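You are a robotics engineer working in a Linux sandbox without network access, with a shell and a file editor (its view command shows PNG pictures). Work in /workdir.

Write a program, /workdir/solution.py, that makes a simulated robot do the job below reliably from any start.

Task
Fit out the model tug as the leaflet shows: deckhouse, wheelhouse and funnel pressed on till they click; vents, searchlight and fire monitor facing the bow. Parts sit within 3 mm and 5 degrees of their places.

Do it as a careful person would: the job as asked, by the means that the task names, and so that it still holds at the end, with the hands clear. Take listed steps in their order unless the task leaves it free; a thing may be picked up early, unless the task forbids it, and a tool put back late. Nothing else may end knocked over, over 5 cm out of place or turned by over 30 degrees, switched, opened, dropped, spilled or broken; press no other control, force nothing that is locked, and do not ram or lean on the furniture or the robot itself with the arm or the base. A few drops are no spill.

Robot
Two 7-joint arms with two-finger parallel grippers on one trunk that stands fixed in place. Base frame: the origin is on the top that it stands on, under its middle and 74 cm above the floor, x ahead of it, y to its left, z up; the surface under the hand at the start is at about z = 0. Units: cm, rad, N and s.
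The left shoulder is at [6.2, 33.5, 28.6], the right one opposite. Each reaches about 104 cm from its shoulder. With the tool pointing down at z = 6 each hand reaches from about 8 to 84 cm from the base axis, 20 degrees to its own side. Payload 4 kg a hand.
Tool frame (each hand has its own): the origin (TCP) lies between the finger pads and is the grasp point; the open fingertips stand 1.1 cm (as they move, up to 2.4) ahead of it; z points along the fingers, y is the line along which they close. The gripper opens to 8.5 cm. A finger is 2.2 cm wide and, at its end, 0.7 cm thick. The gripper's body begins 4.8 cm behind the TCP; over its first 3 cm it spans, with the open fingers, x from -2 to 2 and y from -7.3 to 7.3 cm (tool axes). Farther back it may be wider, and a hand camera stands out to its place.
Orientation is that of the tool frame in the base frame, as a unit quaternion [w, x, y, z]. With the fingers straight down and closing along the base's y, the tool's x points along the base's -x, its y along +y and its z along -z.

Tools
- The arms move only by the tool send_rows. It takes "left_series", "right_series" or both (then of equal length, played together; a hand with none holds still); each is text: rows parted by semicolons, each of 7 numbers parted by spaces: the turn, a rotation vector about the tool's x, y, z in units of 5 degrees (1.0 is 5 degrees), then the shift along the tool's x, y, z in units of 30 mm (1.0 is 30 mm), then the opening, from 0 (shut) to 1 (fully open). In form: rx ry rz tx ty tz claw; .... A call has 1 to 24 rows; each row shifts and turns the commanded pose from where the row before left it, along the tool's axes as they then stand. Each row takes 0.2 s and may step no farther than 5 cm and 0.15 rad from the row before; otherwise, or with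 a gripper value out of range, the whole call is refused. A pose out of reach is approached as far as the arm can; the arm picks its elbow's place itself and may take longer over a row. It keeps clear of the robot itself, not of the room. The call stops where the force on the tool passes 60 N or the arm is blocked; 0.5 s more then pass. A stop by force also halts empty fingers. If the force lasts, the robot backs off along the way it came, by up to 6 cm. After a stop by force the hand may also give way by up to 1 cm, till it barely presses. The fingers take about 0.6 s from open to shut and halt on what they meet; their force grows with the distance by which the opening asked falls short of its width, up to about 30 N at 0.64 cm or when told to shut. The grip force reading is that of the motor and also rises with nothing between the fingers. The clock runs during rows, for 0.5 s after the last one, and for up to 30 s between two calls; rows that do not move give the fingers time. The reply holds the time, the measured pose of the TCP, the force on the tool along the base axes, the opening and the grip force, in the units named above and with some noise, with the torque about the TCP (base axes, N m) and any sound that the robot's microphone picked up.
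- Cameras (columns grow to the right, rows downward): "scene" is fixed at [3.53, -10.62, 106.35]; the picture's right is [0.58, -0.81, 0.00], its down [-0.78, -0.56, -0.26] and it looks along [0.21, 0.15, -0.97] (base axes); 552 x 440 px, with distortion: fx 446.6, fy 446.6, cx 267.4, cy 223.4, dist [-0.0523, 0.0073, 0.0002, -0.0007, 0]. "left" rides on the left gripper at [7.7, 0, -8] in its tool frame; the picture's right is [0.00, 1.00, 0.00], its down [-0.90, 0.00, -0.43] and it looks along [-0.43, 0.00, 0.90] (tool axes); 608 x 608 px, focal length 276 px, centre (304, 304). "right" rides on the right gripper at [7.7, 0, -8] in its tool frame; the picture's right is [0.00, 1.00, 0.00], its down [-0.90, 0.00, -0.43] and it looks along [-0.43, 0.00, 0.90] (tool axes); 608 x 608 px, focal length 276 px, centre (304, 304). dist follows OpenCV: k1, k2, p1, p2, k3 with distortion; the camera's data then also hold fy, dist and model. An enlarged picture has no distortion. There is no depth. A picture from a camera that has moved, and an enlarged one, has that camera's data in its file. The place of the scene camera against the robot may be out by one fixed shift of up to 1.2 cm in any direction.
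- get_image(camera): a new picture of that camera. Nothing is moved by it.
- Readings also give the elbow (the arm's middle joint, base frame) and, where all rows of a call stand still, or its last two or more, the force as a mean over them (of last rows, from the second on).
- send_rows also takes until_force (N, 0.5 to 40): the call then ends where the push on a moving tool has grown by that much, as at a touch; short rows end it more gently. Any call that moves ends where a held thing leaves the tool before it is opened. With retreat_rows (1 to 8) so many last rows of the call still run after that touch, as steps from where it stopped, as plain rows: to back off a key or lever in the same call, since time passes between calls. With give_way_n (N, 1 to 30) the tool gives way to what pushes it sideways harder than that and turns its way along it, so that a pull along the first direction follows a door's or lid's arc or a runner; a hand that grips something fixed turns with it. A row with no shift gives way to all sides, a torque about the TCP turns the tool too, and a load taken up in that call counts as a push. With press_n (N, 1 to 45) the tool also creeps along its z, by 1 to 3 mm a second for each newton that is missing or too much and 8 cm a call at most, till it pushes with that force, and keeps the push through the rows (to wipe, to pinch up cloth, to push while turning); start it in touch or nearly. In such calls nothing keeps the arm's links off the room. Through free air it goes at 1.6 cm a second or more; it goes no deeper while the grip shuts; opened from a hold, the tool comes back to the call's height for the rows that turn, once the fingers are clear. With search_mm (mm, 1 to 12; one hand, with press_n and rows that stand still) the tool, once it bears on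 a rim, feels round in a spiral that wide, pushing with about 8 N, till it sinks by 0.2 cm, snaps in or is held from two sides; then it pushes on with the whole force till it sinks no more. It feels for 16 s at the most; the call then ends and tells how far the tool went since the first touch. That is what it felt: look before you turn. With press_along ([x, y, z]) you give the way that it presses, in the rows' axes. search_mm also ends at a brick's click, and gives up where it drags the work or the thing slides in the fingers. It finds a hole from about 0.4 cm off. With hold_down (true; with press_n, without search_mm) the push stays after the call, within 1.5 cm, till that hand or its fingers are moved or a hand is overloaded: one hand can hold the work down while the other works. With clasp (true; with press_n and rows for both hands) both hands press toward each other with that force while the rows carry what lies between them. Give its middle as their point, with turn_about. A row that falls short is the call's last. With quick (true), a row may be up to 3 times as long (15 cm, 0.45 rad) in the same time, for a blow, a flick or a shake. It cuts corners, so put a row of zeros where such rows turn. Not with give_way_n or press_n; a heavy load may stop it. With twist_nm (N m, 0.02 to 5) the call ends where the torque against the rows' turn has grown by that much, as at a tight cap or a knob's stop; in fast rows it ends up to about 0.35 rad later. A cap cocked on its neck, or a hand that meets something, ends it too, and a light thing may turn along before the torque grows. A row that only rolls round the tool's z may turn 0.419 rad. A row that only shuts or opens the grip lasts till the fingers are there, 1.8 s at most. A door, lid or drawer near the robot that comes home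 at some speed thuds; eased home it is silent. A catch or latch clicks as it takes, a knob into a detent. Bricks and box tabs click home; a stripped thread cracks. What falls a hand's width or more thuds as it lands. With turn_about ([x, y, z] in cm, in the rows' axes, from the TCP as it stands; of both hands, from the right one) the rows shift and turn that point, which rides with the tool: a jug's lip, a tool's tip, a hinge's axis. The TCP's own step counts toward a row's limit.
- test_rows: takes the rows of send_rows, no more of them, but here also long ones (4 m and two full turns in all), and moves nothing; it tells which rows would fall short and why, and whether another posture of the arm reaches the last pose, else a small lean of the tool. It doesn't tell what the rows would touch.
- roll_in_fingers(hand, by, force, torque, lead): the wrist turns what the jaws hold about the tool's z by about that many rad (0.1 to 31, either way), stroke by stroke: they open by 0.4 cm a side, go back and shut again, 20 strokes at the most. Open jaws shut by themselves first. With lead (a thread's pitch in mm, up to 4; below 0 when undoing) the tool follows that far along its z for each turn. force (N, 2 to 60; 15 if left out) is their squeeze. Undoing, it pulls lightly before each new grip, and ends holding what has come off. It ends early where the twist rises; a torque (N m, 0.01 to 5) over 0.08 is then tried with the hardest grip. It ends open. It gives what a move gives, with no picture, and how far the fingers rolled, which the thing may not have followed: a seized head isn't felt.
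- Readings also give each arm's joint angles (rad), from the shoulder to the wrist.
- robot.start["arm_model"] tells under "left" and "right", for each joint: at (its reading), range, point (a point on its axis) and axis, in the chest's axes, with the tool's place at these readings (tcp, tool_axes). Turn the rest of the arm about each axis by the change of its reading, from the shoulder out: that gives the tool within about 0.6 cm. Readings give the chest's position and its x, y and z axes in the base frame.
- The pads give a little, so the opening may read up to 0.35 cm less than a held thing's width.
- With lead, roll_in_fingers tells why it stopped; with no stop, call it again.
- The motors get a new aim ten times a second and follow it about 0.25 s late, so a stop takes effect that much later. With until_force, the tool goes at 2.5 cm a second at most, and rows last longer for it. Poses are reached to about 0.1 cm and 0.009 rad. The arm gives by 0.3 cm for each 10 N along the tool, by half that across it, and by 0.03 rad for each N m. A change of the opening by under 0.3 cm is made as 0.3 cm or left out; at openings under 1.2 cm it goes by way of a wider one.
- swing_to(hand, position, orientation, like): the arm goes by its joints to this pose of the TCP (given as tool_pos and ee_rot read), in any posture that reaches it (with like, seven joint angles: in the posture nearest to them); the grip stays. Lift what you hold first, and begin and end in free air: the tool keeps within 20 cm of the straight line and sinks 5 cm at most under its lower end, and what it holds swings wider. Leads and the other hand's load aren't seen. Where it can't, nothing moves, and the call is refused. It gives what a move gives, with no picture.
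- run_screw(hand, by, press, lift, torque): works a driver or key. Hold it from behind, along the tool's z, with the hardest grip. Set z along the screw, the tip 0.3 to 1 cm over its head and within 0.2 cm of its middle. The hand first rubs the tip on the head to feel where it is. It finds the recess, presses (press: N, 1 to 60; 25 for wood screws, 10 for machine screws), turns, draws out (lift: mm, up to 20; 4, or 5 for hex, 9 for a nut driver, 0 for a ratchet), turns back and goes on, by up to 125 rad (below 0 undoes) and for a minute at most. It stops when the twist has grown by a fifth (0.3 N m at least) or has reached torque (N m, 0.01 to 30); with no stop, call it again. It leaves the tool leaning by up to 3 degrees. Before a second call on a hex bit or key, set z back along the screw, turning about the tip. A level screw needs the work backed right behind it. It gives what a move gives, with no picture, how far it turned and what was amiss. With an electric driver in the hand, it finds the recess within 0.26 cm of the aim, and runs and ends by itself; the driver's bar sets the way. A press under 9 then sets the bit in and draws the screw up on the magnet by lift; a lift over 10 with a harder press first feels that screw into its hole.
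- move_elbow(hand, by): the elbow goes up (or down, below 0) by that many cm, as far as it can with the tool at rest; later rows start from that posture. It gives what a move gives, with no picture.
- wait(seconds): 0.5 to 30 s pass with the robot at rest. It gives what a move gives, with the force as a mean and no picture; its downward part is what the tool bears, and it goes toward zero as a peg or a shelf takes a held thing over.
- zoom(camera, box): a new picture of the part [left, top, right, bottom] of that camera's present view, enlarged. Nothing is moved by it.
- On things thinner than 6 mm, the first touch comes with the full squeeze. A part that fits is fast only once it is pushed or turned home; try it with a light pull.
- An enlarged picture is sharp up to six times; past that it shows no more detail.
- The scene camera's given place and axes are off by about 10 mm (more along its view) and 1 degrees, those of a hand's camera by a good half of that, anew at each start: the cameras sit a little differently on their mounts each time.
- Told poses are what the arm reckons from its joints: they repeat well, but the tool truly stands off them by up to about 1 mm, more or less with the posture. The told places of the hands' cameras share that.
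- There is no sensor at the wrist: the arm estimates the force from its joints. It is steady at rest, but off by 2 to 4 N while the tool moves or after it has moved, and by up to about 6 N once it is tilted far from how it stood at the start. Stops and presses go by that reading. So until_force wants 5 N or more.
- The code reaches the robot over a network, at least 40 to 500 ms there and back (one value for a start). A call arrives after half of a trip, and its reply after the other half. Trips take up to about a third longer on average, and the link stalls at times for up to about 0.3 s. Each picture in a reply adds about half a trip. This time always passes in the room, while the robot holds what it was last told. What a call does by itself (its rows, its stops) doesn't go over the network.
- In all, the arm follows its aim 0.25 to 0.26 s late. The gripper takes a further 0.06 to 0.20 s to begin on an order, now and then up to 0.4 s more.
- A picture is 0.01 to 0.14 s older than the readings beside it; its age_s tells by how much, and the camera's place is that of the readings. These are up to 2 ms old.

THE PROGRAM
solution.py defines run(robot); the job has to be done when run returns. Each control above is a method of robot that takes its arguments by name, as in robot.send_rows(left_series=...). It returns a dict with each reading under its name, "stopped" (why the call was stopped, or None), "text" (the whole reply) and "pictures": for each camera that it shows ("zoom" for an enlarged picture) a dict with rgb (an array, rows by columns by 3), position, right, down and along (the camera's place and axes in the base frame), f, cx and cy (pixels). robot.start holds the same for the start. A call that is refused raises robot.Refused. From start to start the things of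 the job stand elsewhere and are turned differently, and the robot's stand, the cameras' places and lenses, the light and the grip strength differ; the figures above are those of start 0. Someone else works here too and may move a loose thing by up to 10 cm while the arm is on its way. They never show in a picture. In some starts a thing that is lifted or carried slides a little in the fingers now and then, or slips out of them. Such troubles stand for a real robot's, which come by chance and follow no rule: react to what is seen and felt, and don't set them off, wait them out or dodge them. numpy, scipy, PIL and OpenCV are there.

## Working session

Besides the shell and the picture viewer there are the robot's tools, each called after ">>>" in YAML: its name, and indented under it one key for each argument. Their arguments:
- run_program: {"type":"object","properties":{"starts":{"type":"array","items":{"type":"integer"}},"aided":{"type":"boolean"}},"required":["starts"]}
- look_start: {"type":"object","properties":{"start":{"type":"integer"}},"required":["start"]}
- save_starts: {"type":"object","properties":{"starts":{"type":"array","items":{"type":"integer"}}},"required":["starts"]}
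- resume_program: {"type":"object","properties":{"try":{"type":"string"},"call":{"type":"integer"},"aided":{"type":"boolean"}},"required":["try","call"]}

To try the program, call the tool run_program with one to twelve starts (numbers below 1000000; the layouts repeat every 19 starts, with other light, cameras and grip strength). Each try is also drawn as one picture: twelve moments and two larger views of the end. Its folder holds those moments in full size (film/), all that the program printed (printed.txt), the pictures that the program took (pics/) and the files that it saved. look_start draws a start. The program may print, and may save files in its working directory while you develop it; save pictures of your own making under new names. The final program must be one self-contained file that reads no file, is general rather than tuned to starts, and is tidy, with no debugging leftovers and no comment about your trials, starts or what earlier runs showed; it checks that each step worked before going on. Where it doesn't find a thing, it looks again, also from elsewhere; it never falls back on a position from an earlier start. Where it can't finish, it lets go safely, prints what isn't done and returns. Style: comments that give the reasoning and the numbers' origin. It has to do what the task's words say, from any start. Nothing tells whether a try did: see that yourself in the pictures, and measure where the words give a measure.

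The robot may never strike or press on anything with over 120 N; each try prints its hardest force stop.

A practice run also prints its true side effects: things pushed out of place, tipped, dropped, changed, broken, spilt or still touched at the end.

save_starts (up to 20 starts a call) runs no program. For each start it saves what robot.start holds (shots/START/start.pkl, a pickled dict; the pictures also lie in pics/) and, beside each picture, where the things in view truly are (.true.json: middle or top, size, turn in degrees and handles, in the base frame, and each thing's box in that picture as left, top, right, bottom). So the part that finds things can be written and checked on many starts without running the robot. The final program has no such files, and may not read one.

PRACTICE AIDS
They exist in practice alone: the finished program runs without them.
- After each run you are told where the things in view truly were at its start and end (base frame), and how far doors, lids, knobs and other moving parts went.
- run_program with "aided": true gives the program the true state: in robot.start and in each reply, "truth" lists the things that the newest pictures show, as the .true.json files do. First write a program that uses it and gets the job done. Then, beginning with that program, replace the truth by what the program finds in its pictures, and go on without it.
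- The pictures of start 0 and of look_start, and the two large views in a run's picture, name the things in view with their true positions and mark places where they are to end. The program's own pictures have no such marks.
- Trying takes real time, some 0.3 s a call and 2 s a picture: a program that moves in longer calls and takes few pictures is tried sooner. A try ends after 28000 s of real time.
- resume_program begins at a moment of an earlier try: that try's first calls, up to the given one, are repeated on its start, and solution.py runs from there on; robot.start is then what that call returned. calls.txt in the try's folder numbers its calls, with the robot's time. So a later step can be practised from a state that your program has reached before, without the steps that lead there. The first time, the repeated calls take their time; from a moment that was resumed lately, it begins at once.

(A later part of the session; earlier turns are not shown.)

```bash
cd /workdir/dev && ls -la . src && wc -l src/*.py && cat src/60_plan.py
```

```text
.:
total 4084
drwxr-xr-x 3 agent agent    4096 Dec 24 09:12 .
drwxr-xr-x 8 agent agent    4096 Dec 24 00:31 ..
-rw-r--r-- 1 agent agent     678 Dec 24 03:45 b1.py
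-rw-r--r-- 1 agent agent    5086 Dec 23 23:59 base0.py
-rw-r--r-- 1 agent agent    1202 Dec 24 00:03 cal0.py
-rw-r--r-- 1 agent agent   12597 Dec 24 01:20 cal19.pkl
-rw-r--r-- 1 agent agent    1606 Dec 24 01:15 cal19.py
-rw-r--r-- 1 agent agent     457 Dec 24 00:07 cal7.pkl
-rw-r--r-- 1 agent agent     457 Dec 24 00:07 cal7b.pkl
-rw-r--r-- 1 agent agent   43073 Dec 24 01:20 cams.pkl
-rw-r--r-- 1 agent agent 3817679 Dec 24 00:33 col.pkl
-rw-r--r-- 1 agent agent    1582 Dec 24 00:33 col.py
-rw-r--r-- 1 agent agent    1685 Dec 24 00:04 draw.py
-rw-r--r-- 1 agent agent     771 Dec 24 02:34 e1.py
-rw-r--r-- 1 agent agent     827 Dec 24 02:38 e2.py
-rw-r--r-- 1 agent agent    1498 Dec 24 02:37 e3.py
-rw-r--r-- 1 agent agent     409 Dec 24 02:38 e4.py
-rw-r--r-- 1 agent agent     406 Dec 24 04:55 e5.py
-rw-r--r-- 1 agent agent     276 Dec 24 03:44 ed.py
-rw-r--r-- 1 agent agent   16111 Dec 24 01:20 furn.pkl
-rw-r--r-- 1 agent agent    1405 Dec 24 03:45 g1.py
-rw-r--r-- 1 agent agent    1659 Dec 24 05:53 g2.py
-rw-r--r-- 1 agent agent    1060 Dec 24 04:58 i1.py
-rw-r--r-- 1 agent agent    1134 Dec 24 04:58 i2.py
-rw-r--r-- 1 agent agent    2024 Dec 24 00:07 joint.py
-rwxr-xr-x 1 agent agent     287 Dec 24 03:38 lg
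-rw-r--r-- 1 agent agent    1032 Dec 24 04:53 m1.py
-rw-r--r-- 1 agent agent    1819 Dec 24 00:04 meas.py
-rw-r--r-- 1 agent agent     420 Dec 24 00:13 mk.py
-rw-r--r-- 1 agent agent    9100 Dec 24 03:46 models.txt
-rw-r--r-- 1 agent agent    7248 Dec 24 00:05 models0.txt
-rw-r--r-- 1 agent agent    1054 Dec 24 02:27 models_head.txt
-rw-r--r-- 1 agent agent     529 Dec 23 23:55 mont.py
-rw-r--r-- 1 agent agent   16144 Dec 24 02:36 old_70_job.txt
-rw-r--r-- 1 agent agent    3752 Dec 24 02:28 opt.py
-rw-r--r-- 1 agent agent     766 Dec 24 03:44 opt2.py
-rw-r--r-- 1 agent agent    1313 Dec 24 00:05 opt7.py
-rw-r--r-- 1 agent agent    2011 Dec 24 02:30 p1.py
-rw-r--r-- 1 agent agent     653 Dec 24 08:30 p2.py
-rw-r--r-- 1 agent agent    1773 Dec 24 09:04 p3.py
-rw-r--r-- 1 agent agent    1281 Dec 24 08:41 p4.py
-rw-r--r-- 1 agent agent    1188 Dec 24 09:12 p5.py
-rw-r--r-- 1 agent agent     493 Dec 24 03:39 q1.py
-rw-r--r-- 1 agent agent     445 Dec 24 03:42 q2.py
-rw-r--r-- 1 agent agent     495 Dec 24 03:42 q3.py
-rw-r--r-- 1 agent agent     611 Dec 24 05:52 q4.py
-rw-r--r-- 1 agent agent     850 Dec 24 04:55 rv.py
-rw-r--r-- 1 agent agent    1974 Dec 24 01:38 s1.py
-rw-r--r-- 1 agent agent    1206 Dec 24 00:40 s2.py
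drwxr-xr-x 2 agent agent    4096 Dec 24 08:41 src
-rw-r--r-- 1 agent agent    1222 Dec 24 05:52 st.py
-rw-r--r-- 1 agent agent    1130 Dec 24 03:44 sv.py
-rw-r--r-- 1 agent agent     957 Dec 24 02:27 t1.py
-rw-r--r-- 1 agent agent     769 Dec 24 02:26 t2.py
-rw-r--r-- 1 agent agent     451 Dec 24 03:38 t3.py
-rw-r--r-- 1 agent agent     992 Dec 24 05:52 th.py
-rw-r--r-- 1 agent agent     429 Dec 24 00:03 tools.py
-rw-r--r-- 1 agent agent    8471 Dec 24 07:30 x_debug.py
-rw-r--r-- 1 agent agent    1297 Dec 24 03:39 x_exp.py
-rw-r--r-- 1 agent agent    1273 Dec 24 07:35 x_fault.py
-rw-r--r-- 1 agent agent    1194 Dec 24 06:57 x_probe.py
-rw-r--r-- 1 agent agent     746 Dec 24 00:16 x_room.py
-rw-r--r-- 1 agent agent    2295 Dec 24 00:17 x_survey.py
-rw-r--r-- 1 agent agent     180 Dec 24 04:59 x_tw.py

src:
total 136
drwxr-xr-x 2 agent agent  4096 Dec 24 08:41 .
drwxr-xr-x 3 agent agent  4096 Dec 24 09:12 ..
-rw-r--r-- 1 agent agent 12053 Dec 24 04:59 10_geometry.py
-rw-r--r-- 1 agent agent  9824 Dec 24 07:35 20_models.py
-rw-r--r-- 1 agent agent  2409 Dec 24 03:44 25_robot.py
-rw-r--r-- 1 agent agent  9632 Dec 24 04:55 30_view.py
-rw-r--r-- 1 agent agent 13526 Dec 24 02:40 40_search.py
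-rw-r--r-- 1 agent agent  9992 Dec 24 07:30 50_arm.py
-rw-r--r-- 1 agent agent  8498 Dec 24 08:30 55_kit.py
-rw-r--r-- 1 agent agent 15340 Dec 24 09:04 60_plan.py
-rw-r--r-- 1 agent agent 13736 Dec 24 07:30 70_scout.py
-rw-r--r-- 1 agent agent 14496 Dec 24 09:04 80_job.py
   254 src/10_geometry.py
   174 src/20_models.py
    46 src/25_robot.py
   175 src/30_view.py
   245 src/40_search.py
   188 src/50_arm.py
   157 src/55_kit.py
   281 src/60_plan.py
   251 src/70_scout.py
   320 src/80_job.py
  2091 total
# ---------------------------------------------------------------- choosing a grip and a way

Grip = namedtuple("Grip", "cost tool width")  # tool: the tool's pose in the part's frame
Move = namedtuple("Move", "arm part grip spare target final")  # spare: how much wider than the part the fingers come
SLIGHT, LET_GO, SET_FREE = 0.2, 0.6, 1.6  # how much the fingers open to leave a part: at the least, aboard, and on the table
LIFT = 3.5  # straight up, off any peg or edge, before a part is carried away
EMPTY_FLOOR = 13  # an empty hand travels above the tallest part, wherever that may stand
MOST_LEAN = 58 * DEG
FLIPS = (np.eye(4), turn(Z * np.pi))  # a grip is the same with the hand turned round


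def lean(tool):
    return float(np.arccos(np.clip(-tool[2, 2], -1, 1)))


def heading(tool):
    """Where the camera's side of the hand points, once the hand is set upright."""
    x = (tip_onto(tool[:3, 2], -Z) @ tool)[:3, 0]
    return np.arctan2(x[1], x[0])


def upright_tool(position, way):
    return shift(position) @ turn(Z * (way + np.pi)) @ DOWN


def backed(tool, distance):
    return tool @ shift(-distance * Z)


def standoff(part, grip):
    """How far the tool has to back off until its fingertips are clear of the part."""
    return fingertip(grip.width) - apply(inv(grip.tool), part.shape.corners)[:, 2].min() + 1.0


def routes(arm, start, end, skyline, points):
    """Ways from pose to pose that keep some points of the tool frame above the skyline.

    They go round the arm's foot. The first turns the hand the way that its last joint allows, the second the other way.
    """
    (r0, a0), (r1, a1) = ((np.hypot(x, y), np.arctan2(y, x)) for x, y, _ in (pose[:3, 3] - arm.shoulder for pose in (start, end)))
    first = heading(start)
    spin = wrapped(heading(end) - a1) - wrapped(first - a0) + a1 - a0
    # Where the way bulges out under the shelf, it keeps the wrist below that.
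    ceiling = 26 if max(r0, r1) * np.cos(np.clip(0, *sorted((a0, a1)))) > 29 else 99
    for spin in (spin, spin - np.copysign(2 * np.pi, spin)):
        count = int(max(norm(end[:3, 3] - start[:3, 3]) / 3, abs(spin) / 0.25, angle(start[:3, 2], end[:3, 2]) / 0.1)) + 2
        poses = []
        for share in np.linspace(0, 1, count):
            radius, around = r0 + share * (r1 - r0), a0 + share * (a1 - a0)
            blend = start + share * (end - start)
            position = (*(arm.shoulder[:2] + radius * np.array([np.cos(around), np.sin(around)])), min(blend[2, 3], ceiling))
            poses.append(shift(position) @ tip_onto(-Z, unit(blend[:3, 2])) @ upright_tool(0, first + share * spin))
        clouds = [apply(pose, points) for pose in poses]
        lifts = np.array([max((skyline[Bench.cells(cloud)] - cloud[:, 2]).max(), 0) for cloud in clouds])
        # It is up one step early, and climbs by no more than 3 cm a step.
        apart = np.abs(np.subtract.outer(np.arange(count), np.arange(count)))
        lifts = (lifts - 3 * np.maximum(apart - 1, 0)).max(1)
        poses = [shift(lift * Z) @ pose for lift, pose in zip(lifts, poses)]
        if lifts.max() < 30 and all(arm.has_room(pose) for pose in poses[1:]):
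            yield poses + [end]


def clearance(part, grip, up):
    """How far the hand stays over what a part lies on, when that direction of the part points up."""
    return (apply(grip.tool, gripper(round(grip.width, 1)).corners) @ up).min() - (part.shape.corners @ up).min()


def fitting_grips(part):
    """The grips by which a part can be put on its seat."""
    for axis, height, reach, cost in part.holds:
        for pitch in DEG * np.arange(-32, 33, 8):
            pinch = frame(np.cross(axis, -Z), axis, -Z, height * Z) @ turn(Y * pitch)
            x, y, z = apply(inv(pinch), part.body.cloud).T
            for depth, aside in grid(np.linspace(reach, 0.3, 2 + int(reach / 0.6)), (0, -0.4, 0.4, -0.8, 0.8)):
                held = y[(abs(x - aside) < PAD_HALF_WIDTH) & (z < depth) & (z > depth - PAD_LENGTH)]
                width = np.ptp(held)
                tool = pinch @ shift((aside, held.min() + width / 2, depth - fingertip(width)))
                for flip in FLIPS:
                    yield Grip(cost + 0.5 * abs(pitch) + 1 - depth / reach + abs(aside), tool @ flip, width)


def any_grips(part, closings):
    """The grips, closing along one of some directions, at which the pads meet a part squarely at opposite places."""
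    every = len(part.body.skin) // 3000 + 1
    skin, normals, up = part.body.skin[::every], part.body.skin_normals[::every], part.pose[2, :3]
    for closing in (closing for closing in closings if abs(closing @ up) < 0.75):
        level, facing = unit(np.cross(up, closing)), normals @ closing
        for pitch in DEG * np.arange(-56, 57, 8):
            pinch = frame(level, closing, np.cross(level, closing), skin.mean(0)) @ turn(Y * pitch)
            x, y, z = (points := apply(inv(pinch), skin)).T
            asides = np.linspace(x.min() - 0.6, x.max() + 0.6, 13)
            for aside, depth in grid(asides, np.linspace(z.min() + 0.4, z.max() + 0.3, 6 + int(np.ptp(z)))):
                inset = np.minimum(PAD_HALF_WIDTH - abs(x - aside), depth - z)
                between_pads = (inset > -0.08) & (z > depth - PAD_LENGTH)
                if not between_pads.any():
                    continue
                low, high = y[between_pads].min(), y[between_pads].max()
                sides = [between_pads & (inset > 0.15) & side
                         for side in ((y < low + 0.08) & (facing < -0.85), (y > high - 0.08) & (facing > 0.85))]
                if not (sides[0].any() and sides[1].any() and 0.2 < high - low < 7):
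                    continue
                tool = pinch @ shift((aside, (low + high) / 2, depth - fingertip(high - low)))
                first, second = (points[side][::side.sum() // 40 + 1, ::2] for side in sides)
                skew = cdist(first, second).min() / (high - low)
                if skew < 0.3:
                    # Best are deep grips on faces that lie flat against the pads, near the part's middle.
                    cost = sum(5 * (1 - abs(facing[side]).max()) + max(0.7 - inset[side].max(), 0) for side in sides)
                    cost += 3 * skew + 0.2 * norm(first.mean(0)) + 0.3 / (high - low)
                    for flip in FLIPS:
                        yield Grip(cost, tool @ flip, high - low)


def square_closings(part):
    """The part's own axes; and, since a round one may lie on any side, the level direction across it."""
    up = part.pose[2, :3]
    return [X, Y, Z] + ([unit(np.cross(Z, up))] if part.rolls and abs(up[2]) < 0.9 else [])


def oblique_closings(part):
    return [apply(turn(Z * way) @ turn(Y * slope), X) @ part.pose[:3, :3]
            for way, slope in DEG * grid(range(0, 180, 15), (0, -18, 18))]


def tightness(part, grip, pose, spare, others):
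    """A cost for how near the hand comes to other things as it takes or leaves a part there; None if too near."""
    tool, shut, opened = pose @ grip.tool, gripper(round(grip.width, 1)), gripper(round(grip.width + spare, 1))
    itself = [Thing(part.name, part.body, pose)]
    retreat = [(opened, backed(tool, back)) for back in (0, 1, 2.2, standoff(part, grip))]
    least = 0.6
    for hand, where in retreat + [(shut, shift(lift * Z) @ tool) for lift in (0, 1.5, 3.5)]:
        least = gap(hand, where, others, least)
        if least < 0.06:
            return None
    # Behind the fingers the hand's shape is known less well.
    if gap(hand_body(), tool, others + itself) < 0.7 or any(gap(hand, where, itself, 0.1) < 0.04 for hand, where in retreat):
        return None
    return 0.12 / least - 0.2


def has_way_out(arm, part, grip, pose):
    """Whether the arm has room to hold a part there, to lift it, and to back off from it."""
    tool = pose @ grip.tool
    return all(map(arm.has_room, (tool, backed(tool, standoff(part, grip)), shift(LIFT * Z) @ tool)))


def pickup(bench, arm, part, grip):
    """A cost for taking a part by a grip, and the spare opening that there is room for; None if it cannot be done."""
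    if has_way_out(arm, part, grip, part.pose):
        for spare, extra in ((1.5, 0), (0.9, 0.4), (0.5, 1.2)):
            cost = tightness(part, grip, part.pose, spare, bench.things(part))
            if cost is not None:
                return cost + extra, spare
    return None


def release(move, others):
    """A cost for leaving a part at its target; None if it cannot be done. On a seat, a slight opening has to do if need be."""
    for spare, extra in ((LET_GO, 0), (SLIGHT, 1)) if move.final else ((SET_FREE, 0),):
        cost = tightness(move.part, move.grip, move.target, spare, others)
        if cost is not None:
            return (cost + extra) * move.final
    return None


def load_points(part, grip):
    return np.vstack([gripper(round(grip.width, 1)).cloud, apply(inv(grip.tool), part.shape.cloud[::5])])


def can_do(bench, move):
    """Whether the arm gets to the part and from there to the target, by the robot's own judgement."""
    arm, part, grip = move.arm, move.part, move.grip
    take, leave = part.pose @ grip.tool, move.target @ grip.tool
    back = standoff(part, grip)
    for there in routes(arm, arm.pose, backed(take, back), bench.skyline(EMPTY_FLOOR), gripper(FULLY_OPEN).cloud):
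        if arm.reaches(thinned(there) + [take]):
            skyline = bench.skyline(bench.ship_top() + 1 if move.final else LIFT, part)
            return any(arm.reaches(thinned(there) + [take] + thinned(onward) + [backed(leave, back)])
                       for onward in routes(arm, take, leave, skyline, load_points(part, grip)))
    return False


def usable(part, grips, stances, most_lean, most_drop):
    """Pair grips with stances, each a cost and the part's direction that is to point up.

    Gives, cheapest first, rows of cost, grip, that direction, and the height from which the part
    has to drop because a fingertip would meet the floor before it does.
    """
    rows = []
    for grip in grips:
        taking = lean(tool := part.pose @ grip.tool)
        if taking < MOST_LEAN and clearance(part, grip, part.pose[2, :3]) > 0.08:
            # Grips within some 30 degrees and 5 cm of one that failed come later.
            failures = sum(np.exp(-norm((tool - failed) * (1.4, 1.4, 1.4, 0.2)) ** 2) for failed in part.failures)
            for cost, up in stances:
                leaving, drop = angle(-grip.tool[:3, 2], up), max(0.12 - clearance(part, grip, up), 0)
                if leaving < most_lean and drop <= most_drop:
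                    rows.append((grip.cost + cost + failures + taking ** 2 + 2 * leaving ** 2 + 4 * drop, grip, up, drop))
    return sorted(rows, key=lambda row: row[0])


def best_move(bench, arm, part, rows, targets, final=False, wanted=lambda target: True):
    """The cheapest move by one of the usable rows to one of the targets(up, drop), each a cost and a pose.

    The tests take time, so each is made only when a move has come to be the cheapest without it.
    """
    others, tried, number, asked = bench.things(part), Counter(), itertools.count(), 0
    queue = [(cost + arm.strain(part.pose @ grip.tool), next(number), "take", (grip, up, drop))
             for cost, grip, up, drop in rows if arm.has_room(part.pose @ grip.tool)]
    heapq.heapify(queue)
    while queue and asked < 30:
        cost, _, test, item = heapq.heappop(queue)
        if test == "take":
            grip, up, drop = item
            kind = grip.tool[:3, :3].tobytes() + up.tobytes()
            if (final or tried[kind] < 1 and len(tried) < 12) and (taken := pickup(bench, arm, part, grip)):
                tried[kind] += 1
                for extra, target in targets(up, drop):
                    if has_way_out(arm, part, grip, target):
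                        heapq.heappush(queue, (cost + taken[0] + extra + arm.strain(target @ grip.tool), next(number), "leave",
                                               Move(arm, part, grip, taken[1], target, final)))
        elif test == "leave":
            if (extra := release(item, others)) is not None:
                heapq.heappush(queue, (cost + extra, next(number), "reach", item))
        elif wanted(item.target):
            if can_do(bench, item):
                return item
            asked += 1
    return None


def set_downs(part, spots):
    """Targets for best_move: the part at each of some spots, turned every way."""
    def targets(up, drop):
        turns = headings(12) @ tip_onto(up, Z)[:3, :3]
        return [(0.15 * rank, pose) for rank, spot in enumerate(spots) for pose in resting(part.shape, turns, spot, [spot[2] + drop])]
    return targets


def standing_up(part):
    """The stances in which a part ends on its foot. A squat one need not be upright: it topples there by itself."""
    up = part.pose[2, :3]
    shorts = () if part.rolls or not 60 * DEG < angle(up, Z) < 125 * DEG else DEG * np.array([10, 20, 28, 42])
    return [(0, Z)] + [(8 * short, apply(turn(short * unit(np.cross(Z, up))), Z)) for short in shorts]


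def plan(bench, arm, part):
    """The next move for a part: to its seat; else to stand it up; else to where, or onto a side from which, it can be stood up."""
    seats = [(0, bench.hull.pose @ seat) for seat in part.seats]
    grips = sorted(fitting_grips(part), key=lambda grip: grip.cost)
    if all(tightness(part, grip, seats[0][1], SLIGHT, bench.things(part)) is None for grip in grips):
        grips = any_grips(part, square_closings(part) + oblique_closings(part)[::3])  # later parts crowd the seat
    rows = usable(part, grips, [(0, Z)], part.most_lean, 0)
    move = best_move(bench, arm, part, rows, lambda up, drop: seats, final=True)
    if move:
        return move
    rightings = usable(part, any_grips(part, square_closings(part)), standing_up(part), MOST_LEAN, 0.9)
    move = best_move(bench, arm, part, rightings, set_downs(part, bench.free_spots(arm, part)))
    if move:
        return move
    kinds = {}  # for each way that the hand can point, a grip that would do if the part lay free
    for _, grip, _, _ in rightings[:200]:
        if grip.tool[:3, :3].tobytes() not in kinds and tightness(part, grip, part.pose, 1.5, []) is not None:
            kinds[grip.tool[:3, :3].tobytes()] = grip

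    def can_be_righted(pose):
        return any(has_way_out(arm, part, grip, pose) and arm.strain(pose @ grip.tool) < 0.8
                   and tightness(part, grip, pose, 1.5, bench.things(part)) is not None for grip in kinds.values())

    if kinds or part.pose[2, 2] > 0.5:
        return plan_aside(bench, arm, part, [part.pose[2, :3]], lambda pose: not kinds or pose[2, 2] > 0.85 or can_be_righted(pose))
    return plan_aside(bench, arm, part, [side for side in (X, Y, -X, -Y) if side @ part.pose[2, :3] < 0.95])


def plan_aside(bench, arm, part, ups, wanted=lambda target: True):
    """A move that takes a part to where there is room: upright, or else with one of some directions up."""
    for closings in (square_closings(part), oblique_closings(part)):
        rows = usable(part, any_grips(part, closings), [(0, Z)] + [(1, up) for up in ups], MOST_LEAN, 0.7)
        move = best_move(bench, arm, part, rows, set_downs(part, bench.free_spots(arm, part)), wanted=wanted)
        if move:
            return move
    return None
```

```bash
cd /workdir/dev && cat src/80_job.py
```

```text
# ---------------------------------------------------------------- handling a part

ON_PEG = 0.4  # a part that stays this far over its seat stands on top of a peg: they are 0.6 to 0.85 cm tall
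OVER_PEGS = 1.0


class Transfer:
    """One move: a part is taken, and then fitted or set down."""

    def __init__(self, scout, move):
        self.scout, self.bench, self.move = scout, scout.bench, move
        self.arm, self.part, self.grip = move.arm, move.part, move.grip

    def carry_out(self):
        origin, target = self.part.pose, self.move.target
        seat = inv(self.bench.hull.pose) @ target
        try:
            origin = self.take()
            if self.move.final and norm((origin - target)[:3, 3]) < 0.25 and origin[2, 2] > 0.999:
                self.turn_on_peg(seat)
                return
            self.go_to(shift(LIFT * Z) @ origin, 5)
            self.check_grip(self.look())
            if self.move.final:
                self.fit_on(seat)
            else:
                self.set_down(target)
        except (Setback, self.arm.robot.Refused):
            self.part.failures.append(origin @ self.move.grip.tool)
            if self.holds():
                self.put_back(origin)
            raise

    def take(self):
        """Close the fingers on the part, after a last look. Gives the pose in which it lay."""
        arm, part, grip = self.arm, self.part, self.grip
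        back = standoff(part, grip)
        arm.opening = min(grip.width + 3, FULLY_OPEN)
        self.scout.travel(arm, backed(part.pose @ grip.tool, back))
        view = arm.look(part.surroundings(0.5))
        self.bench.stage([view], part)
        pose = settle_level(part.shape, [view], part.pose, 0.2, 1.5 * DEG, [0.35, 0.2, 0.1])
        if support(part.shape, [view], pose).outline < 0.4:  # colours do not tell here, in the hand's shadow
            raise Setback(f"the {part.name} does not lie as it did")
        part.pose, tool = pose, pose @ grip.tool
        arm.opening = min(grip.width + self.move.spare, FULLY_OPEN)
        arm.go([backed(tool, back - 0.5)], rest=2)
        if arm.go([backed(tool, 0.3)], 2.5, until_force=8):
            arm.go([tool], 2.5, 1, until_force=8)
        if arm.distance(tool) < 0.25:
            arm.trim(tool, 0.07)
            arm.grip(0)
        if abs(arm.width - grip.width) > 0.4:
            self.let_go(self.move.spare)
            raise Setback(f"the fingers did not get hold of the {part.name}")
        # The closing fingers centre the part; across them it stays where it was.
        self.grip = grip._replace(tool=grip.tool @ shift((inv(tool) @ arm.pose)[:3, 3] * (1, 0, 1)))
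        return pose

    def holds(self):
        return self.arm.opening == 0 and self.arm.width > 0.12

    def carried(self):
        return self.arm.pose @ inv(self.grip.tool)

    def check_hold(self):
        if not self.holds():
            self.part.lose(self.arm.pose[:3, 3])
            raise Setback(f"the {self.part.name} slipped out of the fingers")

    def go_to(self, pose, speed):
        """Move the part straight to a pose."""
        done = self.arm.go([pose @ self.grip.tool], speed, 1)
        self.check_hold()
        if not done:
            raise Setback(f"the {self.part.name} was stopped on its way")

    def carry_to(self, pose, floor):
        """Move the part over everything to a pose."""
        ways = routes(self.arm, self.arm.pose, pose @ self.grip.tool, self.bench.skyline(floor, self.part),
                      load_points(self.part, self.grip))
        try:
            if not self.arm.follow(ways, 14):
                raise Setback(f"the {self.arm.side} arm finds no way with the {self.part.name}")
        finally:
            self.check_hold()

    def look(self, *more_points):
        """A view of the part in the fingers, and of the 2 cm below it into which it may have slid."""
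        self.part.pose = self.carried()
        points = self.part.surroundings(0.5)
        return self.arm.look(np.vstack([points, points - 2 * Z, *more_points]))

    def check_grip(self, view):
        """See whether the part has slid between the pads, and if so where it is now.

        One view tells little about distance. So a small shift is taken for an error of the grip,
        which is sideways, and a larger one for a slide, which goes down unless the view is against that.
        """
        part, tool = self.part, view.hand[1]
        self.bench.stage([view], part)
        expected, pinch = tool @ inv(self.grip.tool), apply(tool, (fingertip(self.grip.width) - 0.6) * Z)
        across = tool[:3, 1]
        ways = np.array([unit(np.cross(across, Z)), across, -Z])

        def slid(x):  # sideways, across the pads, down, pitch between the pads, and roll about its own axis
            return shift(x[:3] @ ways) @ about(pinch, turn(across * x[3])) @ expected @ turn(Z * x[4])

        def best_fit(starts, spread):
            fits = [start + fit([(part.shape, view)], lambda x: [inv(view.camera) @ slid(start + x)], spread, [0.3, 0.2, 0.1, 0.06])
                    for start in starts]
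            return max(((support(part.shape, [view], slid(x)).outline, tuple(x)) for x in fits))

        still, sliding = np.zeros((1, 5)), [0.01, 0.05, 0.4, 6 * DEG, 8 * DEG if part.rolls else 1e-4]
        outline, x = best_fit(still, [0.1, 0.1, 1e-3, 1e-4, 1e-4])
        shifted = abs(x[0]) > 0.12
        if shifted or outline < max(0.62, best_fit(still, sliding)[0] - 0.12):
            rolls = (0, -0.35, 0.35) if part.rolls else [0]
            found = best_fit(grid([0], [0], (0, 0.4, 0.8), (0, -0.2, 0.2), rolls), sliding)
            if found[0] < 0.62:
                starts = grid((0, -0.5, 0.5), [0], np.arange(0, 2.6, 0.5), (0, -0.25, 0.25), [0])
                found = max(found, best_fit(starts, [0.2, *sliding[1:]]))
            if found[0] > outline + (-0.06 if shifted and found[1][2] > 0.1 else 0.1):
                print(f"The {part.name} has slid in the fingers.")
                outline, x = found
        if outline < 0.36:
            raise Setback(f"the {part.name} is not in the fingers as it should be")
        part.pose, self.grip = slid(x), self.grip._replace(tool=inv(slid(x)) @ tool)

    def let_go(self, spare):
        self.arm.grip(max(self.grip.width, self.arm.width * self.holds()) + spare)
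        self.arm.go([backed(self.arm.pose, standoff(self.part, self.grip))], 4)

    def lay(self, target):
        """Lower the part until it touches, and leave it there."""
        self.arm.go([shift(height * Z) @ target @ self.grip.tool for height in (1, -0.4)], 1, until_force=5)
        self.let_go(SET_FREE)
        self.part.pose = target

    def set_down(self, target):
        self.carry_to(shift(2 * Z) @ target, LIFT)
        self.check_grip(self.look())
        self.lay(target)

    def put_back(self, origin):
        """Leave the part where it came from, or failing that on whatever is beneath it."""
        try:
            self.go_to(shift(LIFT * Z) @ self.carried(), 5)
            self.carry_to(shift(LIFT * Z) @ origin, LIFT)
            self.lay(origin)
        finally:
            if self.holds():
                self.lay(shift(-self.carried()[2, 3] * Z) @ self.carried())

    def take_aim(self, seat):
        """Look at the part and its seat together, so that the camera's errors cancel. Gives the seat's pose."""
        bench = self.bench
        target = bench.hull.pose @ seat
        view = self.look(apply(target, self.part.shape.corners), target[:3, 3] + box(3.5, 3.5, 0))
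        self.check_grip(view)
        if not self.scout.see_ship([view], target[:3, 3]):
            raise ShipMoved("the ship is not where it was")
        return bench.hull.pose @ seat

    def fit_on(self, seat):
        arm, part, bench = self.arm, self.part, self.bench
        floor, clicks = bench.ship_top() + 1, arm.clicks
        hover = shift((floor - seat[2, 3]) * Z)  # over all of the ship, in case that has been moved
        for _ in range(2):
            self.carry_to(hover @ bench.hull.pose @ seat, floor)
            target = self.take_aim(seat)
            self.go_to(shift(self.leeway(target) + (OVER_PEGS + 0.3) * Z) @ target, 4)
            target = self.take_aim(seat)
            if self.thread(target):
                break
            self.go_to(shift((floor - self.carried()[2, 3]) * Z) @ self.carried(), 4)
        else:
            raise ShipMoved(f"the {part.name} does not find its pegs")
        if part.clicks:
            self.press_till_click(clicks)
        self.leave_aboard(seat)
        if part.clicks and arm.clicks == clicks:  # the pads slid along it: push on its top instead
            arm.grip(0)
            clear = arm.pose
            arm.go([target @ self.grip.tool], 1.5, until_force=6)
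            self.press_till_click(clicks)
            arm.go([clear], 4)
        if part.clicks and arm.clicks == clicks:
            print(f"The {part.name} was not heard to click.")

    def turn_on_peg(self, seat):
        """A part that sits on its peg but faces the wrong way need not come off."""
        spin = turn_between(self.part.pose, self.move.target)[2]
        self.arm.go([about(self.part.pose[:3, 3], turn(Z * spin)) @ self.arm.pose], 4, 1)
        self.leave_aboard(seat)

    def leave_aboard(self, seat):
        part = self.part
        part.pose, part.aboard = self.bench.hull.pose @ seat, seat
        opened = gripper(round(self.grip.width + LET_GO, 1))
        cramped = gap(opened, part.pose @ self.grip.tool, self.bench.things(part)) < 0
        self.let_go(0.75 * LET_GO if cramped else LET_GO)

    def leeway(self, target):
        """The step aside that keeps part and hand farthest from their neighbours on the way down to the pegs."""
        others, hand = self.bench.things(self.part), gripper(round(self.grip.width, 1))
        if gap(hand, target @ self.grip.tool, others) < 0:
            raise Setback(f"the fingers are in the way of the {self.part.name} as they hold it now")

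        def room(aside):
            pose = shift(aside + 1.5 * Z) @ target
            return gap(hand, pose @ self.grip.tool, others, gap(self.part.body, pose, others, 0.4))

        return max(0.25 * grid((0, -1, 1), (0, -1, 1), [0]) @ target[:3, :3].T, key=room)

    def thread(self, target):
        """Lower the part onto its pegs. Tells whether it went on."""
        arm, home = self.arm, target @ self.grip.tool
        arm.trim(shift(OVER_PEGS * Z) @ home, 0.04)
        arm.go([shift(-0.3 * Z) @ home], 0.6, until_force=6)
        self.check_hold()
        arm.press_down(10, 5)  # the pegs' cones draw it in
        if (arm.pose - home)[2, 3] > ON_PEG:
            arm.press_down(10, 2, search_mm=3)
        self.check_hold()
        return (arm.pose - home)[2, 3] < ON_PEG

    def press_till_click(self, clicks):
        """Push fits take up to 24 N, and the force is told to within 6 N."""
        for force in (30, 40):
            if self.arm.clicks == clicks:
                self.arm.press_down(force, 10)


# ---------------------------------------------------------------- the job

MOST_TURN = 3 * DEG  # of the 5 degrees allowed: two views tell a turn to within 2
MOST_MOVES = 10  # for one part: three at the most if all goes well


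def inspect(scout, part):
    """Look at a fitted part. One that is not well within 3 mm and 5 degrees of its place counts as loose again."""
    views, bench = scout.visit_ship(part), scout.bench
    seated = bench.hull.pose @ part.aboard
    bench.stage(views, part)
    pose = settle(part.shape, views, seated, [0.1, 0.1, 0.3, DEG, DEG, 6 * DEG], [0.4, 0.2, 0.1, 0.06])
    off, turned_by = apply(pose, part.shape.centre) - part.centre, turn_between(seated, pose)
    if len(part.seats) > 2:  # round
        turned_by[2] = 0
    if not convincing(support(part.shape, views, pose), 0.4) or norm(off - 0.1 * Z) > 0.25 or norm(turned_by) > MOST_TURN:
        print(f"The {part.name} does not sit right.")
        if not part.clicks:
            part.pose, part.aboard = pose, None


def next_move(scout, part):
    """A move that brings a part on, by either arm; else one that gets it away from its neighbours."""
    bench = scout.bench
    scout.locate(part)
    for other in bench.parts:
        if other.pose is None:
            scout.locate(other)
    for arm in sorted(scout.arms, key=lambda arm: norm(arm.shoulder - part.centre)):
        if move := plan(bench, scout.use(arm), part):
            return move
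    gaps = {other: norm(other.centre - part.centre) - other.shape.radius - part.shape.radius
            for other in bench.loose() if other is not part}
    for other in sorted((other for other in gaps if gaps[other] < 5), key=gaps.get) + [part]:
        scout.locate(other)
        if move := plan_aside(bench, scout.active, other, [other.pose[2, :3]]):
            return move
    raise Setback(f"there is no way to take the {part.name}")


def persist(robot, done, step, tries):
    """Repeat a step until it is done."""
    for _ in range(tries):
        if not done():
            try:
                step()
            except (Setback, robot.Refused) as setback:
                print(f"Setback: {setback}.")
    if not done():
        raise Setback("too many tries")


def fit_out(robot, scout):
    def advance():
        try:
            Transfer(scout, next_move(scout, part)).carry_out()
        except ShipMoved:
            scout.find_ship()
            raise
        if part.aboard is not None:
            inspect(scout, part)

    scout.unfold()
    for arm in scout.arms:
        persist(robot, lambda: arm in scout.calibrated, lambda: scout.get_bearings(arm), 3)
    for part in scout.bench.parts:
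        persist(robot, lambda: part.aboard is not None, advance, MOST_MOVES)
    # The parts that stand on a single peg may have been brushed round since.
    for part in scout.bench.parts[:-1]:
        if part.rolls and not part.clicks:
            inspect(scout, part)
            persist(robot, lambda: part.aboard is not None, advance, MOST_MOVES)


def run(robot):
    scout = Scout(robot)
    try:
        fit_out(robot, scout)
    except (Setback, robot.Refused) as setback:
        print(f"Stopped: {setback}.")
    try:
        scout.use(None)
    except (Setback, robot.Refused) as setback:
        print(f"The hand is not parked: {setback}.")
    left = [part.name for part in scout.bench.parts if part.aboard is None]
    print("Not fitted: " + ", ".join(left) + "." if left else "The tug is fitted out.")
```

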